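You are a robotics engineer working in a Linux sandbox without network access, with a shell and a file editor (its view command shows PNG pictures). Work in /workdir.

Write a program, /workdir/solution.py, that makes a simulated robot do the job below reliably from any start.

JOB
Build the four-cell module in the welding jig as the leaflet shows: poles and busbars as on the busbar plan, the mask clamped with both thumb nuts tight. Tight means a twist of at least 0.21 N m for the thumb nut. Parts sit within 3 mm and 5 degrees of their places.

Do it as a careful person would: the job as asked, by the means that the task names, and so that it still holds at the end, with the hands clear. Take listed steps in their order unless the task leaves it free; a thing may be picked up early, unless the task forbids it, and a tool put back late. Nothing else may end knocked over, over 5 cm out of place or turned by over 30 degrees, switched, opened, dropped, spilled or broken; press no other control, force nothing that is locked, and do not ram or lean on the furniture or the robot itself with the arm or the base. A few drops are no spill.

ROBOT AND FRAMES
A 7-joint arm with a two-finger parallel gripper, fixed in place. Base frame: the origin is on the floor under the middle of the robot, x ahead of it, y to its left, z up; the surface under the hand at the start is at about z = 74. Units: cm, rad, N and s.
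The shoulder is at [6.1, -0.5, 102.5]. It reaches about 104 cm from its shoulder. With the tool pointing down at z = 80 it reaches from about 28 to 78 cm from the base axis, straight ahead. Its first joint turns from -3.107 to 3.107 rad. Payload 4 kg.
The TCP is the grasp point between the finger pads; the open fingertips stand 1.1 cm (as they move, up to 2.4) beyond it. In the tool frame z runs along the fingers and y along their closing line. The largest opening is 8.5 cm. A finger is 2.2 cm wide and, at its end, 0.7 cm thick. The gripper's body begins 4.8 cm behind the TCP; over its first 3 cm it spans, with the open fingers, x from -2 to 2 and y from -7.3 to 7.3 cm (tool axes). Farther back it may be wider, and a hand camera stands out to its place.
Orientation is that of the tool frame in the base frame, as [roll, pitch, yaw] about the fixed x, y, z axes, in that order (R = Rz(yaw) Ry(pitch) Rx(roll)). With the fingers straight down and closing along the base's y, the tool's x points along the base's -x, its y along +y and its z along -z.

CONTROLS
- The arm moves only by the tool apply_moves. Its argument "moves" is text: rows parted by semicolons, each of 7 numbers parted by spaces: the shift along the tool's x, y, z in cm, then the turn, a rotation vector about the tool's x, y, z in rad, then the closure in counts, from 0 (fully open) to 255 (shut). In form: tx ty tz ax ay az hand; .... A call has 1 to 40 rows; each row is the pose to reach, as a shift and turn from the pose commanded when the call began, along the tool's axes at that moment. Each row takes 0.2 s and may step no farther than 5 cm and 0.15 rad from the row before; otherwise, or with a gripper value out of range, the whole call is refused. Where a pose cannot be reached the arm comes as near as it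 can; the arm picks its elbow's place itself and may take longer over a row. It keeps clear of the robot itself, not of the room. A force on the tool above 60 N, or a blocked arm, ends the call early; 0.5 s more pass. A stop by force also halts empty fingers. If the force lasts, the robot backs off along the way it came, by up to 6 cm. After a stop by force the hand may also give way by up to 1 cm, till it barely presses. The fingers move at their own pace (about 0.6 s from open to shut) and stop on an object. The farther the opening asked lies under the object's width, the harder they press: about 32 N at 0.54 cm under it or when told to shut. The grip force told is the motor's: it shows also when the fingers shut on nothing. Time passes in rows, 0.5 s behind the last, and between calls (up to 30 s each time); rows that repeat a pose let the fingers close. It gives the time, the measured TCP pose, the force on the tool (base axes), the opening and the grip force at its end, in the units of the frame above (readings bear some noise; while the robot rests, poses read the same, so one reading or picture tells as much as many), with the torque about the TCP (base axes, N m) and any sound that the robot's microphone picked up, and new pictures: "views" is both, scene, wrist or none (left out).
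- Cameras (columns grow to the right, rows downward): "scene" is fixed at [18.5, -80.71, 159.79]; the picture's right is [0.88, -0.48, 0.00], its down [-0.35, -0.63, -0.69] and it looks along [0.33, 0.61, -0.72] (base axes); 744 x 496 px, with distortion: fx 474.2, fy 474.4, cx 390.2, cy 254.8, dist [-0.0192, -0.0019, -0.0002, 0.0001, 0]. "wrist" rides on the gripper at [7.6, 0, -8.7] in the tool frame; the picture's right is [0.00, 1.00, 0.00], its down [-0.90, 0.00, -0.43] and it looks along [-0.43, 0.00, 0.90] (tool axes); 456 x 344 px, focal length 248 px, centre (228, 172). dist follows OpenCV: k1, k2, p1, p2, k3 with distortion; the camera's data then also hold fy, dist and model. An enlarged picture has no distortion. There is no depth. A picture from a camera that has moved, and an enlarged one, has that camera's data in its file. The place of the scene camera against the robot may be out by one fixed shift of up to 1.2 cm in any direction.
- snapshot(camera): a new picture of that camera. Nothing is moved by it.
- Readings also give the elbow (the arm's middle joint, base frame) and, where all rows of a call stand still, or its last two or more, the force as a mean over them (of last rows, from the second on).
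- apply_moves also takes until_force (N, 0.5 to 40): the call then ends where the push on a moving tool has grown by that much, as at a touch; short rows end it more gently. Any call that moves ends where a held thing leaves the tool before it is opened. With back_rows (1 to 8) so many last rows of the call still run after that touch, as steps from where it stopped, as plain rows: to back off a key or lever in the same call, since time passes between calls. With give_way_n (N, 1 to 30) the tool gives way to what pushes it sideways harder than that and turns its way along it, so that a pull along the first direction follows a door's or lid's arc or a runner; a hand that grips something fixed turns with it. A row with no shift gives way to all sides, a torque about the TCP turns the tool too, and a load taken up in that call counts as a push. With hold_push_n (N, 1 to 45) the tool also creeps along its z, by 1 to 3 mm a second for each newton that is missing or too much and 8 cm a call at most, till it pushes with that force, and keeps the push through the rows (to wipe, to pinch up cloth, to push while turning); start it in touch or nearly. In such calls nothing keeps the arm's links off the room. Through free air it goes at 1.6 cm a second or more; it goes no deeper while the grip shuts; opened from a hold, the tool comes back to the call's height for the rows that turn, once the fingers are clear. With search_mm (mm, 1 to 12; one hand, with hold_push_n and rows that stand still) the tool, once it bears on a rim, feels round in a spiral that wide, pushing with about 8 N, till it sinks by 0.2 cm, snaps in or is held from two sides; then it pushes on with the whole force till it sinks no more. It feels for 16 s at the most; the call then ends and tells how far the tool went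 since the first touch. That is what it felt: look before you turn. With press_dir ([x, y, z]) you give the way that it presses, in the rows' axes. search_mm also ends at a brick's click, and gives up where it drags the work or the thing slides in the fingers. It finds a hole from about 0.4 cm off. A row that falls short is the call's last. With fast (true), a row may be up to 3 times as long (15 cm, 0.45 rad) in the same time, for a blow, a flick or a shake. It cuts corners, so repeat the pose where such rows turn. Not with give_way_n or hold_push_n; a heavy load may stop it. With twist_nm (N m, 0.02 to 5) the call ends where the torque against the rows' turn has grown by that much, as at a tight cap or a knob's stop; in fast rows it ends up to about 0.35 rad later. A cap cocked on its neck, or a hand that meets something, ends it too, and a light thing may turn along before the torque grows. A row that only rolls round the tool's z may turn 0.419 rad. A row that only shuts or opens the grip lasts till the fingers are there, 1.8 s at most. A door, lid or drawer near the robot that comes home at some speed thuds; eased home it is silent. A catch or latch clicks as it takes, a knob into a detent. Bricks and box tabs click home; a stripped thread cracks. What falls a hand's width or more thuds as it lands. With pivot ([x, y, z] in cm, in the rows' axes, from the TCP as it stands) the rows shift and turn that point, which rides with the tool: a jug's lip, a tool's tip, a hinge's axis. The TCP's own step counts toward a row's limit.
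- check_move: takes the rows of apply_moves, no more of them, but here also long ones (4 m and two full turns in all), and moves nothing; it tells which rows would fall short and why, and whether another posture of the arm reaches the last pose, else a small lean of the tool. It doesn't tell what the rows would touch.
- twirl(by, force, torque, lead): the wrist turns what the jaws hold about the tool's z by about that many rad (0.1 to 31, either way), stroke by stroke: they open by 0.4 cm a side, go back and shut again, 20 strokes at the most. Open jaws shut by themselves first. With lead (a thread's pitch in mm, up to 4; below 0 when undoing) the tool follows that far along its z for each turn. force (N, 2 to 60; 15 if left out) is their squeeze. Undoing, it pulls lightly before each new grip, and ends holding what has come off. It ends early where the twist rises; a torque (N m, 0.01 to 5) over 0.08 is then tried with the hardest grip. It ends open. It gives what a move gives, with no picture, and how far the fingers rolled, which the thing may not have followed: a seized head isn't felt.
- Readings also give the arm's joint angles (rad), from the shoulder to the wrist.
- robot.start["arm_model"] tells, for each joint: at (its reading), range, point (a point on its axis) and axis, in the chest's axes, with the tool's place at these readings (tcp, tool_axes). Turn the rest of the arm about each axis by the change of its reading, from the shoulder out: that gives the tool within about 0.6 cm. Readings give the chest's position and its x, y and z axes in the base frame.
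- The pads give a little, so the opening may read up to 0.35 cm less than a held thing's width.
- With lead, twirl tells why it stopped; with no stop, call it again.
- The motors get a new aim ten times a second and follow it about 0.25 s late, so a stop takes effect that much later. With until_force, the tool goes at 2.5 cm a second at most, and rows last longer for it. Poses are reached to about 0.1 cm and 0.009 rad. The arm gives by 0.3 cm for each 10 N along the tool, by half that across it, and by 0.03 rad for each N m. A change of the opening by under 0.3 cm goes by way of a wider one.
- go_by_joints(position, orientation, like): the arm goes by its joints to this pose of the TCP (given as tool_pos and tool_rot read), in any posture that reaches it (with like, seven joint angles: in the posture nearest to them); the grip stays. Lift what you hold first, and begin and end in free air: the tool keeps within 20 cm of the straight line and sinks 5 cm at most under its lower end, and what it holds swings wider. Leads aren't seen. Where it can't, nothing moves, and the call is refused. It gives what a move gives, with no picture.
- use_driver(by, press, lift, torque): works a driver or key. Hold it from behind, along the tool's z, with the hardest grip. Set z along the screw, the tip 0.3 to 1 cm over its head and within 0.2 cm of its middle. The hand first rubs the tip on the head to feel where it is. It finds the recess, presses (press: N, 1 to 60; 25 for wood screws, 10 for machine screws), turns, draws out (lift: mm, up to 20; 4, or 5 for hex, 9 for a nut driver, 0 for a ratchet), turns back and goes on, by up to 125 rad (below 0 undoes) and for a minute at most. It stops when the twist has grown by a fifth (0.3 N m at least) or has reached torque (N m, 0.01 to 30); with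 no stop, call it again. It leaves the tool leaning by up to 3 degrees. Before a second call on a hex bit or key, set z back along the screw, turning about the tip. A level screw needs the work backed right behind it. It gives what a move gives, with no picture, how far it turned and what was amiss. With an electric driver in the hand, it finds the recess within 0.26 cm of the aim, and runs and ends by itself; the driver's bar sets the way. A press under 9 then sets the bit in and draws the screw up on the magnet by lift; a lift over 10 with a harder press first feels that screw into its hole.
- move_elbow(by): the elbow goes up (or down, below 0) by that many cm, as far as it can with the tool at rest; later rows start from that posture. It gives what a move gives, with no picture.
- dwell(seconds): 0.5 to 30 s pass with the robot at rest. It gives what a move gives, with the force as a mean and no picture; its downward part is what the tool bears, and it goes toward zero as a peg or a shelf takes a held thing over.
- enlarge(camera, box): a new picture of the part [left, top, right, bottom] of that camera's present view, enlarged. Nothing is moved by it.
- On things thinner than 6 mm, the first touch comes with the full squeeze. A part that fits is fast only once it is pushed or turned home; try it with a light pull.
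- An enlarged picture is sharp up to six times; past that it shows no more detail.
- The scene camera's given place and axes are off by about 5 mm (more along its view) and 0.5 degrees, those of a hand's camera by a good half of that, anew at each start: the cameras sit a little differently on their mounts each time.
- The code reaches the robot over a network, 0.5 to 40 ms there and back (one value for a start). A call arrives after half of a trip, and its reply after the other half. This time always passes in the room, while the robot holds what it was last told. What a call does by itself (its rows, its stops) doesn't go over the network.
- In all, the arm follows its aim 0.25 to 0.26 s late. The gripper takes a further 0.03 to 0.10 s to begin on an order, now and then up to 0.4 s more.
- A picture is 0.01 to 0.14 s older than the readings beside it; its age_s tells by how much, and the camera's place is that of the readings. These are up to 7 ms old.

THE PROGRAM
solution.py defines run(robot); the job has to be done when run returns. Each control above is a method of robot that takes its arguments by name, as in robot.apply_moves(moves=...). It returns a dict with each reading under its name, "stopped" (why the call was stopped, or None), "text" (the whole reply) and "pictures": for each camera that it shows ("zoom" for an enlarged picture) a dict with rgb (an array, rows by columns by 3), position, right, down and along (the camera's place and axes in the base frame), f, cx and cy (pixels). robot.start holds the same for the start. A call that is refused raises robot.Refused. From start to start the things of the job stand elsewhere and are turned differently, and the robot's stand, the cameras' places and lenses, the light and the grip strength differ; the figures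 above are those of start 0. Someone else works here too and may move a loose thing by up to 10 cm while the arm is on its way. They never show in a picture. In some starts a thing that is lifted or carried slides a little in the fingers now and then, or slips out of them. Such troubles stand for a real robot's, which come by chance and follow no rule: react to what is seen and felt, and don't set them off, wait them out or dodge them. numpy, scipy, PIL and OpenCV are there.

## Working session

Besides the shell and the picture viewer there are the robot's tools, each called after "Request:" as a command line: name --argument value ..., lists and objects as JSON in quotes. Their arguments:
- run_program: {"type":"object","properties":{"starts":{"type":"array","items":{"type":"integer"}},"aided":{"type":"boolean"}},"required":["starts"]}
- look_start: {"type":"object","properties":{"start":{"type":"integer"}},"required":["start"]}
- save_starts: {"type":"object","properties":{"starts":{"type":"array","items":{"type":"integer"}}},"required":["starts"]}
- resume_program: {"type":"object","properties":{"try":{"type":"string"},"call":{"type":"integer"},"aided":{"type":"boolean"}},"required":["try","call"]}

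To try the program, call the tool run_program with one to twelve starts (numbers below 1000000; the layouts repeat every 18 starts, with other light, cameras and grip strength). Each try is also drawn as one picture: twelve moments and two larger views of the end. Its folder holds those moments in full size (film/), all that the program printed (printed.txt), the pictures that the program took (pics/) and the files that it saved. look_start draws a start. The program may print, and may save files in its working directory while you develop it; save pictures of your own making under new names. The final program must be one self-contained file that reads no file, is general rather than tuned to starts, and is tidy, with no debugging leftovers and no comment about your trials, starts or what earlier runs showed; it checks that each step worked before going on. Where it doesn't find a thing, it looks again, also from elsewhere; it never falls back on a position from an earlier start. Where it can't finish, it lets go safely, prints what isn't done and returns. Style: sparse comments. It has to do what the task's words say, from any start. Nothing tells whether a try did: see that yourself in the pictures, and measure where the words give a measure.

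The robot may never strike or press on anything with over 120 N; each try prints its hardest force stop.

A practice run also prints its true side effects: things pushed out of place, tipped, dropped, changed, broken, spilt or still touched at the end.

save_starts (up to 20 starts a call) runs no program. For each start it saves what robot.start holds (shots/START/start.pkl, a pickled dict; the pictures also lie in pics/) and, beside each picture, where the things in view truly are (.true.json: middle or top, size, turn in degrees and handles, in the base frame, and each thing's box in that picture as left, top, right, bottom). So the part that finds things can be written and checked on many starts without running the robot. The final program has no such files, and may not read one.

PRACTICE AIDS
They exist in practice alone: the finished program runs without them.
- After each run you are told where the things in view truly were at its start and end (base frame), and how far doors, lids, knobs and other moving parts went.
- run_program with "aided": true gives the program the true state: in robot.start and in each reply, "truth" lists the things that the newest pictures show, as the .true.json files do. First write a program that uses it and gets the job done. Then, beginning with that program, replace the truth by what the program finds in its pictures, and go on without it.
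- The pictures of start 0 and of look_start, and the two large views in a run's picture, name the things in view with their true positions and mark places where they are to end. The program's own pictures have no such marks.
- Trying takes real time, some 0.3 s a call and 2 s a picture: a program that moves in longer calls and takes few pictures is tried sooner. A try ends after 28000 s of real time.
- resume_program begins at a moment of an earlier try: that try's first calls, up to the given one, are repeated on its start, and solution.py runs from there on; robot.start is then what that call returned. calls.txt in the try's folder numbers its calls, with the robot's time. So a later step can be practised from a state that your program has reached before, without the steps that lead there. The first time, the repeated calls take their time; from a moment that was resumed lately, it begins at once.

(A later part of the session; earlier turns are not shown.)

```bash
cd /workdir/dev; cat h_plan.py i_handle.py
```

```text
# ---------------------------------------------------------------- choosing a grip

Grip = collections.namedtuple("Grip", "T width")
Pick = collections.namedtuple("Pick", "grip opening run merit squeeze", defaults=[MAX_OPENING])

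# The grip in which a part is fitted: the fingertips' height on it, the closing direction and the width.
FITTING = {CELL: (7.6, EY, 5.4), PLATE: (7.6, EY, 6.2), SEPARATOR: (7.6, EX, 0.3), COVER: (-0.15, EY, 5.4),
           MASK: (0.8, EY, 5.4), NUT: (0.3, EY, 2.72), LINK: (0.12, EY, 1.8), RED_BAR: (0.12, EY, 1.8),
           BLACK_BAR: (0.12, EY, 1.8)}
MAX_LEAN = 1.1
# How far a part that is set down keeps from other things: by choice, and at a pinch.
MARGINS = (2.0, 0.9)


def make_grip(tip, approach, closing, width):
    return Grip(pose(tip - tip_reach(width) * approach, axes(approach, closing)), width)


@functools.cache
def fitting_grips(shape):
    height, closing, width = FITTING[shape]
    turns = np.arange(0, 2 * PI - 0.01, PI / 12 if shape is NUT else PI)
    shifts = (0, 1.5, -1.5, 3, -3) if shape in (COVER, MASK) else (0,)
    slants = (0, 0.2, -0.2, 0.4, -0.4) if shape in (PLATE, COVER, MASK) else (0,)
    heights = (height, 0) if shape is COVER else (height,)
    grips = [make_grip(np.array([x, 0, z + 1.1 * abs(slant)]) + 1.5 * slant * EX * (shape is PLATE),
                       np.sin(slant) * EX - np.cos(slant) * EZ, rot(turn * EZ) @ closing, width)
             for turn, x, z, slant in itertools.product(turns, shifts, heights, slants)]
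    if shape is SEPARATOR:
        # One that has fallen over is taken by its long edges, with the hand aslant.
        for face, side, slant, beyond in itertools.product((EX, -EX), (EY, -EY), (0.75, 0.95), (0.2, 0.8)):
            tip = 8.8 * EZ + (beyond - 1.1 * np.sin(slant)) * face
            grips.append(make_grip(tip, np.cos(slant) * face - np.sin(slant) * EZ, side, 6.2))
    return grips


@functools.cache
def turning_grips(shape):
    """Grips from all sides, for a part that has to be set down anew before it can be fitted."""
    size = shape.high - shape.low
    if shape is NUT:
        holds = [(heading(angle), size[0], 1.14 * EZ) for angle in np.arange(0, PI, PI / 12)]
        holds.append((EZ, size[2], 0.84 * EZ))
    elif shape in BUSBARS:
        holds = [(EX, size[0], 0.1 * EZ), (EY, size[1], 0.45 * EZ)]
    elif shape in (COVER, MASK):
        holds = [(EY, size[1], np.array([x, 0, shape.blocks[0, 2]])) for x in (0, 3, -3, 6, -6)]
    else:
        holds = [(axis, axis @ size, height * EZ) for axis in (EX, EY) for height in (8.6, 7.0, 5.5, 3.5)]
    grips = []
    for (closing, width, centre), side, beyond in itertools.product(holds, (1, -1), (1.2, 0.7, 0.2, -0.1, -0.5)):
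        for angle in np.arange(0, 2 * PI - 0.01, PI / 16):
            approach = rot(angle * closing) @ (EX if closing[2] else -EZ)
            if beyond > -0.2 or np.abs(approach).max() < 0.9 and shape.radius > 5:
                grips.append(make_grip(centre + beyond * approach, approach, side * closing, width))
    if shape in BUSBARS:
        for y, slant, side in itertools.product((0, 0.5, -0.5, 0.9, -0.9), np.arange(-5, 6) * PI / 16, (1, -1)):
            tip = np.array([0, y, 0.27 + 1.1 * abs(np.sin(slant))])
            grips.append(make_grip(tip, np.sin(slant) * EY - np.cos(slant) * EZ, side * EX, 0.89))
    return grips


@functools.cache
def skew_grips(shape):
    """Grips on two opposite edges of a part that lies flat and is too far off for the hand to stand square."""
    if shape not in (COVER, MASK, CELL, PLATE):
        return []
    centre, half = shape.blocks[0, :3], shape.blocks[0, 3:6]
    along, through = (EX, EZ) if shape in (COVER, MASK) else (EZ, EX)
    grips = []
    for skew, slant, shift, face in itertools.product((0.12, -0.12, 0.2, -0.2, 0.27, -0.27, 0.34, -0.34),
                                                      np.arange(-3, 4) * 0.2, np.arange(-2, 3) * 0.25, (1, -1)):
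        closing, inward = (rot(skew * along) @ axis for axis in (EY, face * through))
        edge = np.sign(closing) * half * (1 - along)
        upper = -edge * np.sign(face * through @ edge) @ inward
        for bite, side in itertools.product((0.9, 0.5), (1, -1)):
            width = 2 * edge @ closing - max(-2 * upper - bite, 0) * np.tan(abs(skew))
            tip = centre + shift * half * along + (upper + bite - 1.1 * abs(np.sin(slant))) * inward
            grips.append(make_grip(tip, np.cos(slant) * inward + np.sin(slant) * along, side * closing, width))
    return grips


# A mask that lies upside down is lifted by one end till it hangs, and then swings between the pads by so much.
END_GRIPS = [make_grip(np.array([x, 0, 1.82]), EZ, side, 5.4) for x in (9, -9) for side in (EY, -EY)]
HANG, SWING = 24.0, 2.3


def swung(grip, angle):
    """What an end grip becomes when the mask's far end swings away from the hand."""
    pivot = apply(grip.T, (tip_reach(grip.width) - 0.4) * EZ)
    return Grip(turned(grip.T, angle * unit(np.cross(pivot[0] * EX, grip.T[:3, 2])), pivot), grip.width)


class Planner(Mover):
    """Decides how a part is gripped and where it is carried to."""

    def __init__(self, robot):
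        super().__init__(robot)
        self.failed = []

    def rated(self, body, grip):
        """The pick with this grip on the body where it is, or None."""
        T = body.T @ grip.T
        if lean(T) > MAX_LEAN or not self.arm.allows(T, 0.3) or self.room(T[None], grip.width, but=body)[0] < -0.08:
            return None
        if body.shape is not NUT and clearance(hand_shape(grip.width + 0.15, True), T, [body])[0] < 0:
            return None
        depth = tip_reach(grip.width) - lowest(body.shape, inv(grip.T))
        run = min(depth, 4.5) + 1.2
        poses = np.array([backed(T, d) for d in np.arange(0.25, run + 0.5, 0.75)])
        options = []
        for spare in (2.2, 1.5, 1.0, 0.6):
            opening = min(grip.width + spare, MAX_OPENING)
            options.append((min(self.room(poses, opening, but=body).min(), (opening - grip.width) / 2), opening))
        play, opening = max(options, key=lambda option: round(option[0], 1))
        if play < 0.05 or not self.arm.reaches(poses[-1]):
            return None
        off_centre = np.linalg.norm(apply(inv(grip.T), body.shape.middle)[:2])
        skew = 0 if body.shape is NUT else np.arccos(min(np.abs(grip.T[:3, 1]).max(), 1))
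        failures = sum(np.dot(gap(T, other), (1, 5)) < 3 for other in self.failed)
        return Pick(grip, opening, run, 2 * min(play, 0.7) + 0.5 * min(depth, 2.5) - 0.12 * off_centre - 3 * skew
                    - 0.1 * abs(self.arm.spin(T)) - lean(T) ** 2 - 0.6 * failures)

    def picks(self, body, grips):
        """The picks that these grips allow; setbacks shuffle their merits, so that another one gets tried."""
        luck = np.random.default_rng(self.setbacks).normal(size=len(grips)) * 0.12 * self.setbacks
        picks = [(self.rated(body, grip), bonus) for grip, bonus in zip(grips, luck)]
        return [pick._replace(merit=pick.merit + bonus) for pick, bonus in picks if pick is not None]

    def feasible(self, body, pick):
        T = body.T @ pick.grip.T
        return (self.way_up(backed(T, pick.run), pick.opening) is not None
                and self.way_up(T, pick.grip.width, Body(body.shape, inv(pick.grip.T)), body) is not None)

    def leads_on(self, body, P):
        """Whether the body, if it were left at P, could be gripped to be fitted or to be set upright."""
        if P[2, 2] > 0.9 or body.shape is SEPARATOR:
            grips = fitting_grips(body.shape)
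        elif body.shape is MASK:
            grips = END_GRIPS
        else:
            grips = [grip for grip in turning_grips(body.shape) if lean(grip.T) < 0.9 and lean(P @ grip.T) < 0.9]
        T, body.T = body.T, P
        picks = (self.rated(body, grip) for grip in grips)
        result = any(pick is not None and self.feasible(body, pick)
                     and (grips is not END_GRIPS or self.place_to_lay(body, pick, MARGINS[1]) is not None) for pick in picks)
        body.T = T
        return result

    def free_spots(self, body, margin):
        """Bare places on the table within easy reach, the roomiest first; the smaller the margin, the more."""
        bench = self.bench
        places = bench.places(1 + margin)
        places = places[bench.inset(places) > 2 + 3 * margin]
        reach = np.linalg.norm(places - self.arm.shoulder[:2], axis=1)
        points = np.column_stack([places, np.full(len(places), bench.ground + 0.4)])
        others = [other for other in bench.scene(body) if other is not bench.table]
        free = clearance(DOT, placed(DOT, points, UPRIGHT), others, 10)
        score = free - 0.25 * np.maximum(np.abs(reach - 51) - 7, 0) - 0.08 * np.linalg.norm(points - body.middle, axis=1)
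        score -= 0.4 * np.maximum(places[:, 1] - bench.border[:, 1].max() + 22, 0)
        score[(free < 2 + margin) | (reach > 68) | (reach < 28)] = -np.inf
        spots = []
        while len(spots) < 32 / margin ** 2 and np.isfinite(score.max()):
            spots.append(points[np.argmax(score)] - 0.4 * EZ)
            score[np.linalg.norm(points - spots[-1], axis=1) < 4 * margin] = -np.inf
        return np.reshape(spots, (-1, 3))

    def resting_poses(self, body, rest, margin):
        """The poses in which the body could lie on the table that way up, the best placed first."""
        shape, bench, spots = body.shape, self.bench, self.free_spots(body, margin)
        yaws = Rotation.from_rotvec(np.arange(0, 2 * PI, PI / 8)[:, None] * EZ).as_matrix()
        poses = placed(shape, np.repeat(spots, len(yaws), 0), np.tile(yaws @ rest, (len(spots), 1, 1)))
        poses[:, 2, 3] = bench.ground - lowest(shape, pose(rotation=rest))
        corners = np.array(list(itertools.product(*zip(shape.low, shape.high), [1])))
        inset = bench.inset((corners @ poses.transpose(0, 2, 1))[..., :2].reshape(-1, 2)).reshape(-1, 8).min(1)
        others = [other for other in bench.scene(body) if other is not bench.table]
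        return poses[(inset > 1.5 * margin) & (clearance(shape, poses, others) > margin)]

    def resting_place(self, body, grip, poses, margin):
        """The best of these poses in which the part can be left from this grip, or None."""
        shape, bench, arm = body.shape, self.bench, self.arm
        sunk = 0.3 + 0.6 * (shape in BUSBARS)
        if not len(poses) or lowest(hand_shape(grip.width, True), poses[0] @ grip.T) < bench.ground - sunk:
            return None
        others = [other for other in bench.scene(body) if other is not bench.table]
        hand = hand_shape(min(grip.width + 1.5, MAX_OPENING), True)
        for distance in (0, 1.5, 3, 5):
            poses = poses[clearance(hand, poses @ backed(grip.T, distance), others, 2) > 0.75 * margin]
        options = [(2 * rank / len(poses) + 0.2 * abs(arm.spin(T)) + arm.outward(P[:3, 3]) @ (P[:3, 2] - T[:3, 2]), rank)
                   for rank, (P, T) in enumerate(zip(poses, poses @ grip.T)) if arm.allows(T, margin)]
        for P in (poses[rank] for _, rank in sorted(options)[:60]):
            if self.way_up(shifted(P @ grip.T, 0.4 * EZ), grip.width, Body(shape, inv(grip.T)), body) and self.leads_on(body, P):
                return P
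        return None

    def place_to_lay(self, body, pick, margin):
        """Where the mask, hanging by one end from this grip, can be laid over to lie the right way up; or None."""
        if not self.feasible(body, pick) or not self.arm.reaches(shifted(body.T @ pick.grip.T, HANG * EZ)):
            return None
        grip = swung(pick.grip, SWING)
        poses = self.resting_poses(body, UPRIGHT, margin)
        tools = [pose(apply(P, -0.5 * grip.T[0, 3] * EX), (P @ grip.T)[:3, :3]) for P in poses]
        fine = [all(self.arm.allows(shifted(T, height * EZ), 1) for height in (HANG - 5, HANG + CRUISE)) for T in tools]
        return self.resting_place(body, grip, poses[np.array(fine, bool)], margin)

    def rests(self, shape):
        """The ways in which a part may be left on the table, the most useful first."""
        if shape is SEPARATOR:
            return [ON_FACE, ON_FACE.T]
        if shape in (CELL, PLATE):
            return [UPRIGHT, ON_FACE, ON_FACE.T, ON_EDGE, ON_EDGE.T]
        return [UPRIGHT, INVERTED] if shape is MASK else [UPRIGHT, ON_EDGE, ON_EDGE.T]

    def seat_merit(self, seat, grip, body):
        """How well a seat suits a grip: the camera sees most from the side of the jig's middle. None if not at all."""
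        T = seat @ grip.T
        if not self.arm.allows(T) or lean(T) > MAX_LEAN or self.room(T[None], grip.width, but=body)[0] < -0.2:
            return None
        toward = (self.bench.jig.T[:3, 3] - T[:3, 3]) @ T[:3, 0]
        return np.clip(0.1 * toward, -0.6, 0.6) - 2 * max(abs(self.arm.spin(T)) - 2.0, 0) - 5 * lean(T)

    def plan(self, body, seats):
        """How to take the body: the pick, and the seat or else the resting place that it is carried to."""
        options = [(pick, seat, self.seat_merit(seat, pick.grip, body))
                   for pick in self.picks(body, fitting_grips(body.shape)) for seat in seats]
        options = [(pick.merit + merit_, pick, seat) for pick, seat, merit_ in options if merit_ is not None]
        for _, pick, seat in sorted(options, key=lambda option: -option[0])[:40]:
            if self.feasible(body, pick):
                return pick, seat, True
        if body.shape is MASK and body.T[2, 2] < -0.99 and lowest(MASK, body.T) < self.bench.ground + 0.4:
            for margin, pick in itertools.product(MARGINS, self.picks(body, END_GRIPS)):
                place = self.place_to_lay(body, pick, margin)
                if place is not None:
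                    return pick._replace(squeeze=0.25), place, False
        for grips in (turning_grips, skew_grips):
            picks = self.picks(body, grips(body.shape))
            for rest in self.rests(body.shape):
                leans = [lean(pose(rotation=rest) @ pick.grip.T) for pick in picks]
                ranked = sorted((angle ** 2 - pick.merit, i) for i, (angle, pick) in enumerate(zip(leans, picks))
                                if angle < MAX_LEAN)
                options = [(cost - 0.25 * margin, i, margin) for margin in MARGINS for cost, i in ranked[:int(30 * margin)]]
                poses = functools.cache(functools.partial(self.resting_poses, body, rest))
                for _, i, margin in sorted(options):
                    if self.feasible(body, picks[i]):
                        place = self.resting_place(body, picks[i].grip, poses(margin), margin)
                        if place is not None:
                            return picks[i], place, False
        raise Trouble("the %s cannot be gripped where it is" % body.shape.name, body.middle)

    def grippable(self, body, seats):
        try:
            return bool(self.plan(body, seats))
        except Trouble:
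            return False


# ---------------------------------------------------------------- picking up and setting down

SQUARE_HOLD = np.array([0.3, 0.03, 0.1, 0.004, 0.1, 0.004])
SKEW_HOLD = np.array([0.4, 0.2, 0.4, 0.15, 0.15, 0.02])
LIFT = 2.6


class Held(Body):
    """A part in the fingers, with the pose in which it was gripped and the opening that was read then."""

    def __init__(self, shape, grip, reading):
        super().__init__(shape, inv(grip.T), True)
        self.gripped = self.anchor = self.T
        self.width, self.reading = grip.width, reading
        self.square = np.abs(self.T[1, :3]).max() > 0.998 or shape is NUT
        self.firm = self.square and np.linalg.norm(self.middle) < 6

    def likelihood(self, body, view):
        """A fit's score, less what speaks against it: parts slide downward, and seldom swing."""
        pads = (tip_reach(self.width) - 0.5) * EZ
        slide = apply(body.T @ inv(self.gripped), pads) - pads
        astray = np.linalg.norm(np.cross(slide, view.tool[2, :3])) + max(slide @ view.tool[2, :3], 0)
        return (body.score - 0.13 * astray - 0.3 * gap(body.T, self.gripped)[1]
                - 0.2 * (not between_pads(self.shape, body.T, self.width)[0]))


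class Handler(Planner):
    """Picks parts up and sets them down."""

    def approach(self, T):
        """Goes straight to a pose nearby if that way is free."""
        poses = dense([self.arm.aim, T])
        gaps = self.room(poses, self.arm.width, self.held)
        turn = abs(self.arm.spin(T) - self.arm.present_spin())
        if gap(poses[0], T)[0] < 20 and turn < 0.8 and gaps.min() > min(gaps[0], gaps[-1], 1) - 0.1:
            self.go([T], 2.5)
        else:
            self.travel(T)

    def expect(self, body, views):
        if not self.bench.confirm(body, views):
            raise Trouble("the %s is no longer where it was" % body.shape.name, body.middle)

    def look_from_afar(self, body, pick):
        """Makes sure from a safe height that the body and the tall things round it are still in their places."""
        arm = self.arm
        T = backed(body.T @ pick.grip.T, pick.run)
        far = [P for P in (backed(T, d) for d in (11, 8, 5, 2)) if arm.reaches(P) and self.way_up(P, MAX_OPENING)
               and self.room(P[None], MAX_OPENING)[0] > 1]
        if not far:
            far = [self.viewpoint(body.middle, 26, np.clip(arm.spin(T), -2.3, 2.3)), self.way_up(T, pick.opening)[-1]]
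        self.travel(next(P for P in far if P is not None))
        arm.rest()
        tall = [other for other in self.bench.loose if other is not body and other.shape in (CELL, PLATE)
                and np.linalg.norm(other.middle - body.middle) < 22 and not self.setbacks]
        views = [self.picture(body.middle, body.shape.radius + 1.5)]
        self.expect(body, views)
        whole = [self.picture()] if tall else []
        for other in tall:
            if self.bench.exposure(other, whole) > 0.7:
                self.expect(other, whole)
        return views

    def close_on(self, body, pick, views):
        """Looks once more from close by, puts the fingers round the body and shuts them."""
        arm = self.arm
        arm.set_opening(pick.opening)
        self.approach(backed(body.T @ pick.grip.T, pick.run))
        arm.rest()
        close = [self.picture(body.middle, body.shape.radius + 0.5)]
        self.expect(body, close)
        self.bench.confirm(body, close + views)
        T = body.T @ pick.grip.T
        if gap(arm.aim, T)[1] > 0.2:
            raise Trouble("the %s lies otherwise than it seemed" % body.shape.name)
        self.go([backed(T, pick.run - 0.3), T], 0.5, until_force=8)
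        if gap(arm.aim, T)[0] > 0.45:
            self.go([backed(arm.aim, pick.run)], 1.0)
            raise Trouble("the fingers met something beside the %s" % body.shape.name, body.middle)
        arm.set_opening(pick.grip.width - pick.squeeze)
        if arm.width > pick.grip.width + 0.3:
            arm.rest(1.0)
        width = arm.width
        if abs(width - pick.grip.width) > 0.45:
            arm.set_opening(pick.opening)
            self.go([backed(arm.aim, pick.run)], 1.0)
            raise Trouble("the grip on the %s is %.1f cm wide" % (body.shape.name, width), body.middle)

    def take(self, body, seats):
        """Grips the body and lifts it. Returns where it is to go and whether that is its seat."""
        arm = self.arm
        pick = self.plan(body, seats)[0]
        try:
            views = self.look_from_afar(body, pick)
            pick, goal, final = self.plan(body, seats)
            self.close_on(body, pick, views)
        except Trouble:
            self.failed.append(body.T @ pick.grip.T)
            raise
        self.bench.loose.remove(body)
        self.held = Held(body.shape, pick.grip, arm.width)
        if not self.go([shifted(arm.aim, LIFT * EZ)], 0.5, until_force=20):
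            self.bench.loose.append(self.let_go())
            raise Trouble("the %s does not come free" % body.shape.name, body.middle)
        return goal, final

    def measure_hold(self, anew=False):
        """Finds the part's pose between the fingers; anew, it also allows for its having slid."""
        held, arm = self.held, self.arm
        arm.rest()
        self.check_hold()
        radius = min(held.shape.radius, 9) + (1.5 if anew else 0.6)
        view = self.picture(apply(arm.aim @ held.T, held.shape.middle), radius)
        slack, scene = SQUARE_HOLD if held.square else SKEW_HOLD, self.bench.scene()
        before, worth = held.T, functools.partial(held.likelihood, view=view)
        fit([held], [view], scene, (0.5, 0.25, 0.1), slack, [held.anchor])
        if anew or worth(held) < 0.62:
            others = [Body(held.shape, T, True) for T in slid_poses(held.shape, held.gripped, view, held.square)]
            for other in others:
                fit([other], [view], scene, (0.4, 0.2, 0.1), slack * [1, 1, 3, 1, 1, 1])
            best = max(others, key=worth, default=held)
            if worth(best) > worth(held) + 0.05:
                held.T, held.anchor, held.score = best.T, best.T, best.score
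        if held.score < 0.4:
            held.T = before
            arm.rest()
            self.check_hold()
            raise Trouble("the %s is not seen in the fingers" % held.shape.name, arm.aim[:3, 3])
        return view

    def let_go(self, run=4.0):
        """Opens the fingers and backs away from the part, which is returned as it then stands."""
        arm, held = self.arm, self.held
        body = Body(held.shape, arm.measured() @ held.T)
        poses = np.array([backed(arm.aim, d) for d in (0.3, 1, 2, 3)])
        openings = [min(held.width + spare, MAX_OPENING) for spare in (1.6, 1.1, 0.7)]
        self.held = None
        arm.set_opening(max(openings, key=lambda opening: round(min(self.room(poses, opening).min(), 0.2), 2)))
        if run:
            self.go([backed(arm.aim, run)], 0.8)
        return body

    def set_down(self, place):
        """Lowers the held part till it, or else a fingertip, touches the table."""
        held, ground = self.held, self.bench.ground
        if lean(place @ inv(held.T)) > 2:
            return self.lay_over(place)
        self.travel(shifted(place, 4 * EZ) @ inv(held.T))
        try:
            self.measure_hold(True)
        except Trouble:
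            if self.held is None:
                raise
        T = place @ inv(held.T)
        if not self.arm.reaches(T) or lean(T) > MAX_LEAN + 0.2:
            T = self.arm.aim
        T = shifted(T, (ground - min(lowest(held.shape, T @ held.T), lowest(hand_shape(held.width, True), T))) * EZ)
        if self.go([shifted(T, 2 * EZ), shifted(T, 0.6 * EZ)], 0.5, until_force=8):
            self.go([shifted(T, -0.6 * EZ)], 0.12, until_force=3)
        body = self.let_go(5)
        body.T = shifted(body.T, (ground - lowest(body.shape, body.T)) * EZ)
        self.bench.loose.append(body)

    def lay_over(self, place):
        """Lets the loosely held mask hang, stands it on its far end and lays it over to the other side."""
        held, arm, ground = self.held, self.arm, self.bench.ground
        grip = Grip(inv(held.T), held.width)
        end = np.array([np.copysign(MASK.high[0], -grip.T[0, 3]), 0, 1.6])
        self.go([shifted(arm.aim, (HANG - LIFT) * EZ)], 0.8)
        held.T = inv(swung(grip, 1.0).T)
        T = place @ swung(grip, SWING).T
        T = shifted(T, np.r_[apply(place, end)[:2], ground] - apply(T @ held.T, end))
        self.travel(shifted(T, 4 * EZ))
        self.go([shifted(T, -3 * EZ)], 0.25, until_force=4)
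        spoke = apply(arm.aim, (tip_reach(held.width) - 0.8) * EZ) - [*apply(place, end)[:2], ground]
        length, away = np.linalg.norm(spoke), -np.sign(end[0]) * place[:3, 0]
        slopes = np.linspace(np.arcsin(spoke[2] / length), 0.18, 12)[1:]
        self.go([shifted(arm.aim, length * (np.cos(slope) * away + np.sin(slope) * EZ) - spoke) for slope in slopes], 0.5)
        self.go([shifted(arm.aim, -3 * EZ)], 0.15, until_force=5)
        self.let_go(5)
        self.bench.loose.append(Body(MASK, place))

    def put_aside(self):
        """Leaves the held part on a bare place of the table."""
        held = self.held
        body, grip = Body(held.shape, self.arm.aim @ held.T), Grip(inv(held.T), held.width)
        for rest, margin in itertools.product(self.rests(held.shape), MARGINS):
            if lean(pose(rotation=rest) @ grip.T) < MAX_LEAN:
                place = self.resting_place(body, grip, self.resting_poses(body, rest, margin), margin)
                if place is not None:
                    return self.set_down(place)
        spots = self.free_spots(body, MARGINS[1])
        if not len(spots):
            raise Trouble("there is no place to put the %s down" % held.shape.name)
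        T = self.arm.with_spin(spots[0], -EZ, 0)
        self.set_down(shifted(T @ held.T, (T[2, 3] - min(lowest(held.shape, T @ held.T), T[2, 3] - 2.5)) * EZ))
```

```bash
cd /workdir/dev; cat j_job.py; cat tools.py
```

```text
# ---------------------------------------------------------------- the job

# Heights above its seat at which a part enters something narrow.
GATES = {PLATE: (WALL_TOP,), SEPARATOR: (WALL_TOP,), CELL: (STACK_TOP, 9.8, WALL_TOP), COVER: (1.0, 0.4),
         LINK: (0.6,), RED_BAR: (0.6,), BLACK_BAR: (0.6,), MASK: (2.1, 0.45), NUT: (0.5,)}
NUDGES = [(0, 0), (0, 0), (0, 1), (0, -1), (1, 0), (-1, 0), (0, 2), (0, -2)]
QUARTER = rot(PI / 2 * EZ)
MASK_SEAT = BOSS_TOP + 0.15
PITCH, THREAD_START = 0.125, 0.95
SNUG, TIGHT = 0.07, 0.32
PATIENCE = 8

# The module in the order of the leaflet, in the jig's frame: x to the back, y to the left.
STEPS = (
    [(PLATE, pose([0, y, 0], QUARTER)) for y in PLATE_SEATS]
    + [(SEPARATOR, pose([0, y, 0], QUARTER)) for y in SLOT_SEATS]
    + [(CELL, pose([0, y, 0], QUARTER.T if k % 2 else QUARTER)) for k, y in enumerate(CELL_SEATS)]
    + [(COVER, pose([0, 0, STACK_TOP], QUARTER))]
    + [(LINK, pose([x * POLE_ROW, y, BOSS_TOP], QUARTER)) for x, y in zip((1, -1, 1), SLOT_SEATS)]
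    + [(shape, pose([-POLE_ROW, y, BOSS_TOP], QUARTER)) for shape, y in ((RED_BAR, 5.92), (BLACK_BAR, -5.92))]
    + [(MASK, pose([0, 0, MASK_SEAT], QUARTER))]
    + [(NUT, pose([0, y, MASK_SEAT + 1.9])) for y in POST_SEATS]
)


class Builder(Handler):
    """Fits the parts one after the other."""

    mask_down = clamped = False

    def seats(self, shape, seat):
        """The poses that count as the seat."""
        seat = self.bench.jig.T @ seat
        if shape is NUT:
            return [seat @ pose(rotation=rot(angle * EZ)) for angle in np.arange(0, 2 * PI, PI / 6)]
        return [seat] if shape is CELL else [seat, seat @ HALF_TURN]

    def sits(self, body, seats):
        apart = body.middle - apply(seats[0], body.shape.middle)
        if body.shape is NUT:
            return np.linalg.norm(apart[:2]) < 0.3 and -0.4 < apart[2] < THREAD_START + 0.25 and body.T[2, 2] > 0.98
        leeway = [0.28, 0.28, 0.45 if body.shape in BUSBARS else 0.28]
        return np.linalg.norm(apart / leeway) < 1 and min(gap(body.T, seat)[1] for seat in seats) < 0.07

    def choose(self, shape, seats):
        """The part of this shape to be fitted next: one that is in the way, or else the handiest."""
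        bench = self.bench
        if not any(body.shape is shape for body in bench.loose):
            self.hunt(shape)
        bodies = [body for body in bench.loose if body.shape is shape]
        bodies.sort(key=lambda body: np.linalg.norm(body.middle - self.arm.shoulder) - 50 * body.T[2, 2]
                    - 200 * (clearance(shape, body.T, [bench.jig] + bench.mounted)[0] < 1))
        if not bodies:
            raise Trouble("no %s is in sight" % shape.name)
        for body in bodies:
            if self.grippable(body, seats):
                return body
        if not (self.setbacks and self.make_way(bodies[0], seats)) and self.setbacks % 3 == 2:
            bench.forget(bodies[0])
            raise Trouble("what seemed a %s cannot be gripped" % shape.name)
        return bodies[0]

    def make_way(self, body, seats):
        """Moves aside a part that keeps the fingers from the body, if there is one."""
        loose = self.bench.loose
        for other in [other for other in loose if other is not body and clearance(body.shape, body.T, [other], 9)[0] < 9]:
            loose.remove(other)
            hinders = self.grippable(body, seats)
            loose.append(other)
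            if hinders and self.grippable(other, []):
                self.set_down(self.take(other, [])[0])
                return True
        return False

    def fetch(self, shape, seats):
        """Ends with such a part in the grip that it is fitted in; returns its seat."""
        body = self.choose(shape, seats)
        for _ in range(5):
            goal, final = self.take(body, seats)
            if final:
                return goal
            self.set_down(goal)
            body = self.bench.loose[-1]
        raise Trouble("the %s could not be set upright" % shape.name, body.middle)

    def height(self, seat):
        return (self.arm.measured() @ self.held.T)[2, 3] - seat[2, 3]

    def line_up(self, goal):
        """Brings the held part to a pose close by, checking in pictures."""
        corners = np.array([self.held.shape.low, self.held.shape.high * [1, 1, 0]])
        T = goal @ inv(self.held.T)
        for _ in range(2):
            self.go([T], 0.8)
            view = self.measure_hold()
            if np.abs(apply(view.tool @ self.held.T, corners) - apply(goal, corners))[:, :2].max() < 0.09:
                break
            T = goal @ inv(self.held.T) @ blend(np.eye(4), inv(view.tool) @ self.arm.aim, 0.4)
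        else:
            self.go([T], 0.8)

    def hover(self, seat):
        """Carries the part to just above its seat."""
        held = self.held
        self.travel(shifted(seat, (GATES[held.shape][0] + 3.5) * EZ) @ inv(held.T))
        self.measure_hold(True)
        T = seat @ inv(held.T)
        if not self.arm.allows(T) or self.room(T[None], held.width)[0] < -0.35 or lean(T) > 0.1 and held.shape is NUT:
            raise Trouble("the %s sits askew in the fingers" % held.shape.name)

    def lower(self, seat, firmness):
        """Lowers the part, slowly where it is narrow, till something bears it."""
        for gate in GATES[self.held.shape] + (0,):
            for level, speed, force in ((gate + 0.35, 0.5, 9), (gate - 0.45, 0.12, 5)):
                drop = self.height(seat) - level
                if drop > 0.2 and not self.go([shifted(self.arm.aim, -drop * EZ)], speed, until_force=force * firmness):
                    return

    def give_way(self):
        """Moves with a push from the side, if there is one."""
        push = self.arm.rest() * [1, 1, 0]
        if np.linalg.norm(push) < 1.2:
            return False
        give = 0.015 + 0.0003 * np.sum(self.held.T[:3, 3] ** 2)
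        self.go([shifted(self.arm.aim, 0.3 * EZ + unit(push) * min(give * np.linalg.norm(push), 0.2))], 0.3)
        return True

    def insert(self, seat):
        shape = self.held.shape
        level, stops = GATES[shape][0] + 0.4, []
        for attempt, nudge in enumerate(NUDGES):
            self.line_up(shifted(seat, np.r_[0.12 * np.array(nudge), level]))
            for _ in range(4):
                self.lower(seat, 1 + 0.15 * attempt)
                if self.height(seat) > 0.15:
                    self.measure_hold()
                level = self.height(seat) + 0.5
                if level < 0.7:
                    return
                if not self.give_way():
                    # Twice at one height past the last narrow place is the seat: the part has slid in the fingers.
                    stops.append(self.arm.aim[2, 3])
                    past = level < GATES[shape][-1] - 1.5 or shape in BUSBARS and level < 0.85
                    if past and np.ptp(stops[-2:]) < 0.15 < len(stops) - 1:
                        return
                    break
            self.go([shifted(self.arm.aim, (level - self.height(seat)) * EZ)], 0.5)
        self.go([shifted(self.arm.aim, (GATES[shape][0] + 1 - level) * EZ)], 0.6)
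        raise Trouble("the %s does not go in" % shape.name, seat[:3, 3])

    def best_fit(self, body, views, favour):
        """The body as the views show it, at its seat or near it; a pose that counts as seated is favoured so much."""
        scene = self.bench.scene(body)
        tries = [Body(body.shape, T) for T in [body.seat] + [shifted(body.T, rise * EZ) for rise in (0, 0.35, 0.7)]]
        fit(tries[:1], views, scene, (0.25, 0.15, 0.1), np.array([0.1, 0.1, 0.02, 0.01, 0.01, 0.02]))
        for other in tries[1:]:
            fit([other], views, scene, (0.4, 0.2, 0.1), np.array([0.3, 0.3, 0.3, 0.1, 0.1, 0.1]))
        return max(tries, key=lambda other: other.score + favour * self.sits(other, [body.seat]))

    def inspect(self, body):
        """Checks from two sides that the body sits in its seat, and that others of its kind are still in theirs."""
        bench, arm, shape = self.bench, self.arm, body.shape
        top = apply(body.seat, (shape.high[2] - 1) * EZ)
        arm.rest()
        near = np.linalg.norm(arm.aim[:3, 3] - top) < 9 and lean(arm.aim) < 1
        views = [self.picture(top, min(shape.radius, 9) + 0.6)] if near else []
        middle, spin = np.r_[bench.jig.T[:2, 3], top[2]], np.clip(arm.present_spin(), -2.2, 2.2)
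        stations = [(spin - np.copysign(2.2, spin), (0, 0)), (spin, (0, 0))][:2 - len(views)]
        views += self.look_round((middle + top) / 2, 23, stations, [(middle, 9.5)])
        seen = self.best_fit(body, views, 0.1)
        if seen.score < max(0.52 - 0.06 * self.setbacks, 0.3):
            raise Trouble("the %s is not seen in its seat" % shape.name, top)
        if not self.sits(seen, [body.seat]):
            body.T = seen.T
            raise Trouble("the %s is not down in its seat" % shape.name, top if self.setbacks else None)
        kin = [other for other in bench.mounted if other.shape is shape or {other.shape, shape} <= set(BUSBARS)]
        bench.mount(body)
        for other in kin:
            seen = self.best_fit(other, views, 0.15)
            if seen.evidence > 10 and (seen.score < 0.35 or not self.sits(seen, [other.seat])):
                bench.mounted.remove(other)
                bench.loose.append(other)
                raise Trouble("a fitted %s has left its seat" % other.shape.name, other.middle)

    def reach_for(self, nut):
        """Puts the open fingers round a nut that is on its stud."""
        arm = self.arm
        position = nut.middle - NUT.middle + fitting_grips(NUT)[0].T[:3, 3]
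        T = pose(position, axes(-EZ, arm.aim[:3, 1]))
        if gap(arm.aim, T)[0] < 0.25 and arm.width > 3.5:
            return
        arm.set_opening(4.4)
        if np.linalg.norm((arm.aim[:3, 3] - position)[:2]) > 0.6:
            self.go([backed(arm.aim, 3)], 0.8)
            T = arm.with_spin(position, -EZ, 0)
            self.travel(backed(T, 3))
        if not self.go([T], 0.5, until_force=8) and gap(arm.aim, T)[0] > 0.4:
            self.go([backed(arm.aim, 3)], 1.0)
            raise Trouble("the fingers met something beside the thumb nut", nut.middle)

    def nut_gap(self, nut, seat):
        """Measures how far the nut between the open fingers stands above the mask."""
        self.arm.rest()
        view = self.picture(nut.middle, 2.8)
        tries = [Body(NUT, pose([*seat[:2, 3], nut.middle[2] - NUT.middle[2] - drop])) for drop in (0, 0.3, 0.6, -0.3)]
        for body in tries:
            fit([body], [view], self.bench.scene(nut), (0.3, 0.15, 0.1), np.array([0.03, 0.03, 0.5, 0.02, 0.02, 1e-3]))
        best = max(tries, key=lambda body: body.score)
        if best.score < 0.45 or not self.sits(best, [seat]):
            self.go([backed(self.arm.aim, 4)], 0.8)
            raise Trouble("the thumb nut is not seen on its stud", nut.middle)
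        nut.T, nut.score = pose([*seat[:2, 3], best.T[2, 3]]), best.score
        return nut.T[2, 3] - seat[2, 3]

    def run_down(self, nut, seat):
        """Screws the nut down till it is just short of the mask, which one nut alone would tip."""
        height = start = self.nut_gap(nut, seat)
        for count in range(7):
            if height < 0.34:
                return
            if count >= 2 and height > start - 0.15:
                break
            self.reach_for(nut)
            turn, snug = self.arm.twirl(min((height - 0.22) / PITCH * 2 * PI, 15.7), SNUG, PITCH)
            nut.T[2, 3] -= turn / (2 * PI) * PITCH / 2
            height = self.nut_gap(nut, seat)
            if snug and height < 0.5:
                return
            if snug:
                self.arm.twirl(-3, TIGHT, PITCH)
        self.go([backed(self.arm.aim, 4)], 0.8)
        nut.caught = height < THREAD_START - 0.25
        raise Trouble("the thumb nut does not run down its stud", nut.middle)

    def tighten(self, torque):
        """Turns the nut between the fingers till the torque is met; returns how far that was."""
        total = 0
        for _ in range(4):
            turn, met = self.arm.twirl(15.7, torque, PITCH)
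            total += turn
            if met:
                return total
        self.go([backed(self.arm.aim, 4)], 0.8)
        raise Trouble("a thumb nut does not get tight")

    def clamp(self):
        """Brings the mask down level, then tightens the nuts by turns till neither gives any more."""
        nuts = self.bench.mounted[-2:]
        if not self.mask_down:
            self.reach_for(nuts[1])
            self.tighten(SNUG)
            self.arm.twirl(-4, TIGHT, PITCH)
            self.mask_down = True
        turns = []
        for nut in nuts * 4:
            nut.T[2, 3] = nut.seat[2, 3] + 0.1 * (len(turns) < 2)
            self.reach_for(nut)
            turns.append(self.tighten(TIGHT))
            self.clamped = len(turns) > 2 and max(turns[-2:]) < 1.5
            if self.clamped:
                break
        self.go([backed(self.arm.aim, 3)], 0.8)
        if not self.clamped:
            raise Trouble("the thumb nuts keep giving")

    def pending(self):
        """The numbers of the steps that are still to be done."""
        return sorted(set(range(len(STEPS))) - {body.step for body in self.bench.mounted})

    def do_step(self, step):
        bench, (shape, seat) = self.bench, STEPS[step]
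        seats = self.seats(shape, seat)
        there = [body for body in bench.loose if body.shape is shape and self.sits(body, seats)]
        if there and getattr(there[0], "caught", True):
            body = there[0]
            seat = min(seats, key=lambda seat: gap(seat, body.T)[1])
            if shape is NUT:
                self.reach_for(body)
        else:
            seat = self.fetch(shape, seats)
            self.hover(seat)
            self.insert(shifted(seat, THREAD_START * EZ * (shape is NUT)))
            body = self.let_go(0 if shape is NUT else 4)
            bench.loose.append(body)
        body.step, body.seat = step, seat
        if shape is NUT:
            self.run_down(body, seat)
            bench.mount(body)
        else:
            self.inspect(body)

    def recover(self, trouble):
        if self.held is not None:
            self.put_aside()
        if trouble.place is not None:
            self.look_again(trouble.place)
            if self.bench.lacking(STOCK) and self.setbacks == 1:
                self.search_table()

    def build(self):
        surveyed, trouble = False, None
        while not self.clamped and self.setbacks < PATIENCE:
            try:
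                if trouble is not None:
                    self.recover(trouble)
                if not surveyed:
                    self.take_stock()
                    surveyed = True
                elif self.pending():
                    self.do_step(self.pending()[0])
                else:
                    self.clamp()
                self.setbacks, self.leads, trouble = 0, None, None
            except Trouble as setback:
                print("Setback: %s." % setback)
                self.setbacks, trouble = self.setbacks + 1, setback

    def withdraw(self):
        """Puts down whatever is held and takes the hand clear."""
        for _ in range(3):
            try:
                if self.held is not None:
                    self.put_aside()
                up = self.way_up(self.arm.aim, self.arm.width) or [self.arm.aim]
                self.go(up + [backed(up[-1], 5)] * self.arm.reaches(backed(up[-1], 5)))
                return
            except Trouble as setback:
                print("Setback: %s." % setback)


def run(robot):
    builder = Builder(robot)
    builder.build()
    builder.withdraw()
    if builder.clamped:
        print("The module is built and both thumb nuts are tight.")
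    else:
        left = collections.Counter(STEPS[step][0].name for step in builder.pending())
        print("Not done:", ", ".join(["fitting %d x %s" % (count, name) for name, count in left.items()]
                                     + ["tightening the thumb nuts"]))
import sys,pickle,importlib.util,glob
import numpy as np,cv2
np.set_printoptions(suppress=True,precision=3,linewidth=170)
src=''.join(open(f).read() for f in sorted(glob.glob('/workdir/dev/[a-w]_*.py')))
open('/tmp/lib_all.py','w').write(src)
sys.path.insert(0,'/tmp')
from lib_all import *
import lib_all
def load(f,tag=None):
    return [View(d['pic'],d['width']) for d in pickle.load(open(f,'rb')) if tag is None or d['tag']==tag]
def ortho(v,c,w,h,res=0.03,u=-EY,up=EX,grid=1.0):
    # picture: right=u, up=up, centred at c
    a=(np.arange(int(w/res))+.5)*res-w/2; b=h/2-(np.arange(int(h/res))+.5)*res
    P=np.array(c,float)+a[None,:,None]*u+b[:,None,None]*up
    px,_=v.project(P); im=sample(v.rgb,px).copy(); im[~v.inside(px,0)]=0
    if grid:
        for k in np.arange(-int(w/2/grid),int(w/2/grid)+1):
            x=int((k*grid+w/2)/res); cv2.line(im,(x,0),(x,8 if k%5 else 16),(255,255,0),1)
        for k in np.arange(-int(h/2/grid),int(h/2/grid)+1):
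            y=int((h/2-k*grid)/res); cv2.line(im,(0,y),(8 if k%5 else 16,y),(255,255,0),1)
    return im
def show(ims,cols=3,f='/tmp/a.png',sc=1):
    ims=[cv2.resize(i,None,fx=sc,fy=sc,interpolation=cv2.INTER_AREA if sc<1 else cv2.INTER_CUBIC) if sc!=1 else i for i in ims]
    w=max(i.shape[1] for i in ims);h=max(i.shape[0] for i in ims)
    M=np.zeros((h*(-(-len(ims)//cols)),w*cols,3),np.uint8)
    for k,i in enumerate(ims): M[k//cols*h:k//cols*h+i.shape[0],k%cols*w:k%cols*w+i.shape[1]]=i
    cv2.imwrite(f,M[...,::-1])
def draw(v,bodies,scene=(),sc=2,crop=None):
    im=cv2.resize(v.rgb,None,fx=sc,fy=sc,interpolation=cv2.INTER_CUBIC)
    for b in bodies:
        e=Edges(b,v,list(scene)+[x for x in bodies if x not in scene],0.12)
        if not e.count: continue
        _,m,l=e.misses(0.06)
        for p,n,k in zip(e.pixels,e.normal,l):
            t=np.array([n[1],-n[0]])*1.5; c=(p+.5)*sc-.5
            cv2.line(im,tuple(((c-t)*16).astype(int)),tuple(((c+t)*16).astype(int)),(0,255,0) if k>.4 else (255,0,255),1,cv2.LINE_AA,4)
    return im
def fit_dims(make,P,free,body,views,scene=(),reaches=(0.4,0.25,0.15,0.1,0.1),slack=LEVEL,others=(),calibrate=False):
    P=dict(P); anchor=body.T.copy()
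    for reach in reaches:
        body.shape=make(**P)
        if calibrate: fit([body]+list(others),views,scene,(reach,),slack,calibrate=True)
        E=[e for e in (Edges(body,v,scene,reach) for v in views) if e.count]
        D=[]
        for e in E:
            T=body.seen_from(e.view); base=outline(body.shape,T,e.view.eye)[0]
            D.append(np.stack([(outline(make(**{**P,k:P[k]+1e-5}),T,e.view.eye)[0]-base)[e.index]/1e-5 for k in free],2) if len(E)<4 else None) if len(E)<4 else None
        if len(E)>=4:
            sh=[make(**{**P,k:P[k]+1e-5}) for k in free]; D=[]
            for e in E:
                T=body.seen_from(e.view); base=outline(body.shape,T,e.view.eye)[0]
                D.append(np.stack([(outline(s,T,e.view.eye)[0]-base)[e.index]/1e-5 for s in sh],2))
        for tol in reach*np.array([.7,.45,.3,.25,.25]):
            st=np.r_[slack**-2.,np.full(len(free),4.)]; H=np.diag(st); g=st*np.r_[offset(body.T,anchor,body.shape.middle),np.zeros(len(free))]
            ms=[]
            for e,d in zip(E,D):
                w,m,l=e.misses(tol); pull=e.pull(w); T=body.seen_from(e.view)
                fr=e.view.tool[:3,:3] if body.held else np.eye(3)
                J=np.hstack([pull@fr,np.cross(w-apply(T,body.shape.middle),pull)@fr,np.einsum('ni,nik->nk',pull@T[:3,:3],d)])
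                W=e.weight*l**2/(.06**2+e.scale**2); H+=J.T@(J*W[:,None]); g+=J.T@(W*m); ms+=list(m[l>.3])
            s=-np.linalg.solve(H,g)
            body.T=shifted(turned(body.T,s[3:6],body.middle),s[:3])
            for k,x in zip(free,s[6:]): P[k]+=x
            for e,d in zip(E,D): e.points=e.points+d@s[6:]
    body.shape=make(**P); sd=np.sqrt(np.diag(np.linalg.inv(H)))[6:]
    print(', '.join(f'{k}={P[k]:.3f}({x:.3f})' for k,x in zip(free,sd)),'| rms %.3f n %d/%d'%(np.sqrt(np.mean(np.square(ms))),len(ms),sum(e.count for e in E)),body.T[:3,3],np.degrees(rotvec(body.T[:3,:3])))
    return P
ALL={s.name:s for s in (TABLE,WALL,JIG,RACK,TRAY,LEAFLET,PLAN,CELL,PLATE,SEPARATOR,COVER,MASK,NUT,LINK,RED_BAR,BLACK_BAR)}
ALL.update({'flat cell':CELL,'insulating cover':COVER,'welding mask':MASK})
Z=lambda d:rot(np.radians(d)*EZ)
def world(k):
    View.fix,View.gain,border,L=pickle.load(open(f'/workdir/dev/world{k}.pkl','rb'))
    B=Bench(); B.border=border; B.fixtures=[]
    for n,T,s in L:
        b=Body(ALL[n],T); b.score=s; (B.loose if b.shape in STOCK else B.fixtures).append(b)
    B.table,B.jig,B.tray,B.rack=B.fixtures[:4]
    return B
def around(vs,p,r=9,n=6,px=200):
    out=[]
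    for v in vs:
        u,d=v.project(np.array(p,float))
        if v.inside(u,0):
            h=r/d*v.f; M=np.array([[px/2/h,0,px/2-u[0]*px/2/h],[0,px/2/h,px/2-u[1]*px/2/h]]); out.append(cv2.warpAffine(v.rgb,M,(px,px),flags=cv2.INTER_CUBIC))
    return (out+[np.zeros((px,px,3),np.uint8)]*n)[:n]
def mkbody(t):
    b=Body(ALL[t[0]],t[1].copy(),t[2]); b.score=t[3]; b.width=t[4]; return b
def mkbench(s):
    View.fix,View.gain=s['fix'],s['gain']
    B=Bench(); B.border=s['border']; B.fixtures,B.loose,B.mounted=([mkbody(t) for t in s[k]] for k in ('fixtures','loose','mounted'))
    if len(B.fixtures)>3: B.table,B.jig,B.tray,B.rack=B.fixtures[:4]
    return B,(s['held'] and mkbody(s['held']))
_tr={}
def trace(run):
    if run not in _tr: _tr[run]=pickle.load(open(glob.glob(f'/workdir/runs/{run}')[0]+'/trace.pkl','rb'))
    return _tr[run]
def tv(run,n):
    """view, bench, held at call n"""
    d=[v for v in trace(run)['views'] if v['n']>=n][0]
    pic=dict(d['pic']); pic['rgb']=cv2.imdecode(np.frombuffer(pic['rgb'],np.uint8),1)
    return (View(pic,d['width']),)+mkbench(d['state'])
def over(run,n,sc=1.3,plain=False):
    v,B,h=tv(run,n); bs=[b for b in B.scene() if b.shape is not TABLE]+([h] if h else [])
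    im=draw(v,[] if plain else bs,bs,sc); cv2.putText(im,str(n),(3,15),0,.5,(255,255,0),1); return im
def topmap(B,extra=(),sc=4.2):
    im=np.full((int(85*sc),int(130*sc),3),255,np.uint8)
    px=lambda p:np.round(np.stack([(65-p[...,1])*sc,(100-p[...,0])*sc],-1)*16).astype(np.int32)
    cv2.polylines(im,[px(B.border)],True,(0,150,0),1,cv2.LINE_AA,4)
    for r in (72,):
        cv2.polylines(im,[px(np.array([[6.1,-.5,0]+r*heading(a) for a in np.linspace(-1.2,1.2,50)]))],False,(255,0,0),1,cv2.LINE_AA,4)
    C={CELL:(0,0,255),PLATE:(0,0,0),COVER:(255,120,0),NUT:(200,160,0),MASK:(150,0,150),RED_BAR:(255,0,0)}
    for b in B.scene()[1:]+list(extra):
        for k in b.shape.blocks:
            P=apply(b.T,k[:3]+k[3:6]*np.array(list(itertools.product((1,-1),repeat=3))))
            cv2.polylines(im,[cv2.convexHull(px(P))],True,C.get(b.shape,(130,130,130)),1,cv2.LINE_AA,4)
    return im
class _R: pass
def mk(run,n):
    t=trace(run); r=_R(); am=t['start']['arm_model']
    r.start={'arm_model':am,'chest position':[0,0,102.48],'tool_pos':[45,0,110],'tool_rot':[PI,0,PI],'width':8.5,'joint angles':am['at']}
    S={v['n']:v['state'] for v in t['views']}; S.update(t['states']); k=max(k for k in S if k<=n)
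    m=Builder(r); m.bench,m.held=mkbench(S[k]); m.arm.aim=S[k]['aim']; return m
def P_(T): return "%s r%s" % (T[:3, 3].round(2), np.round(np.degrees(rotvec(T[:3, :3])), 1))
```

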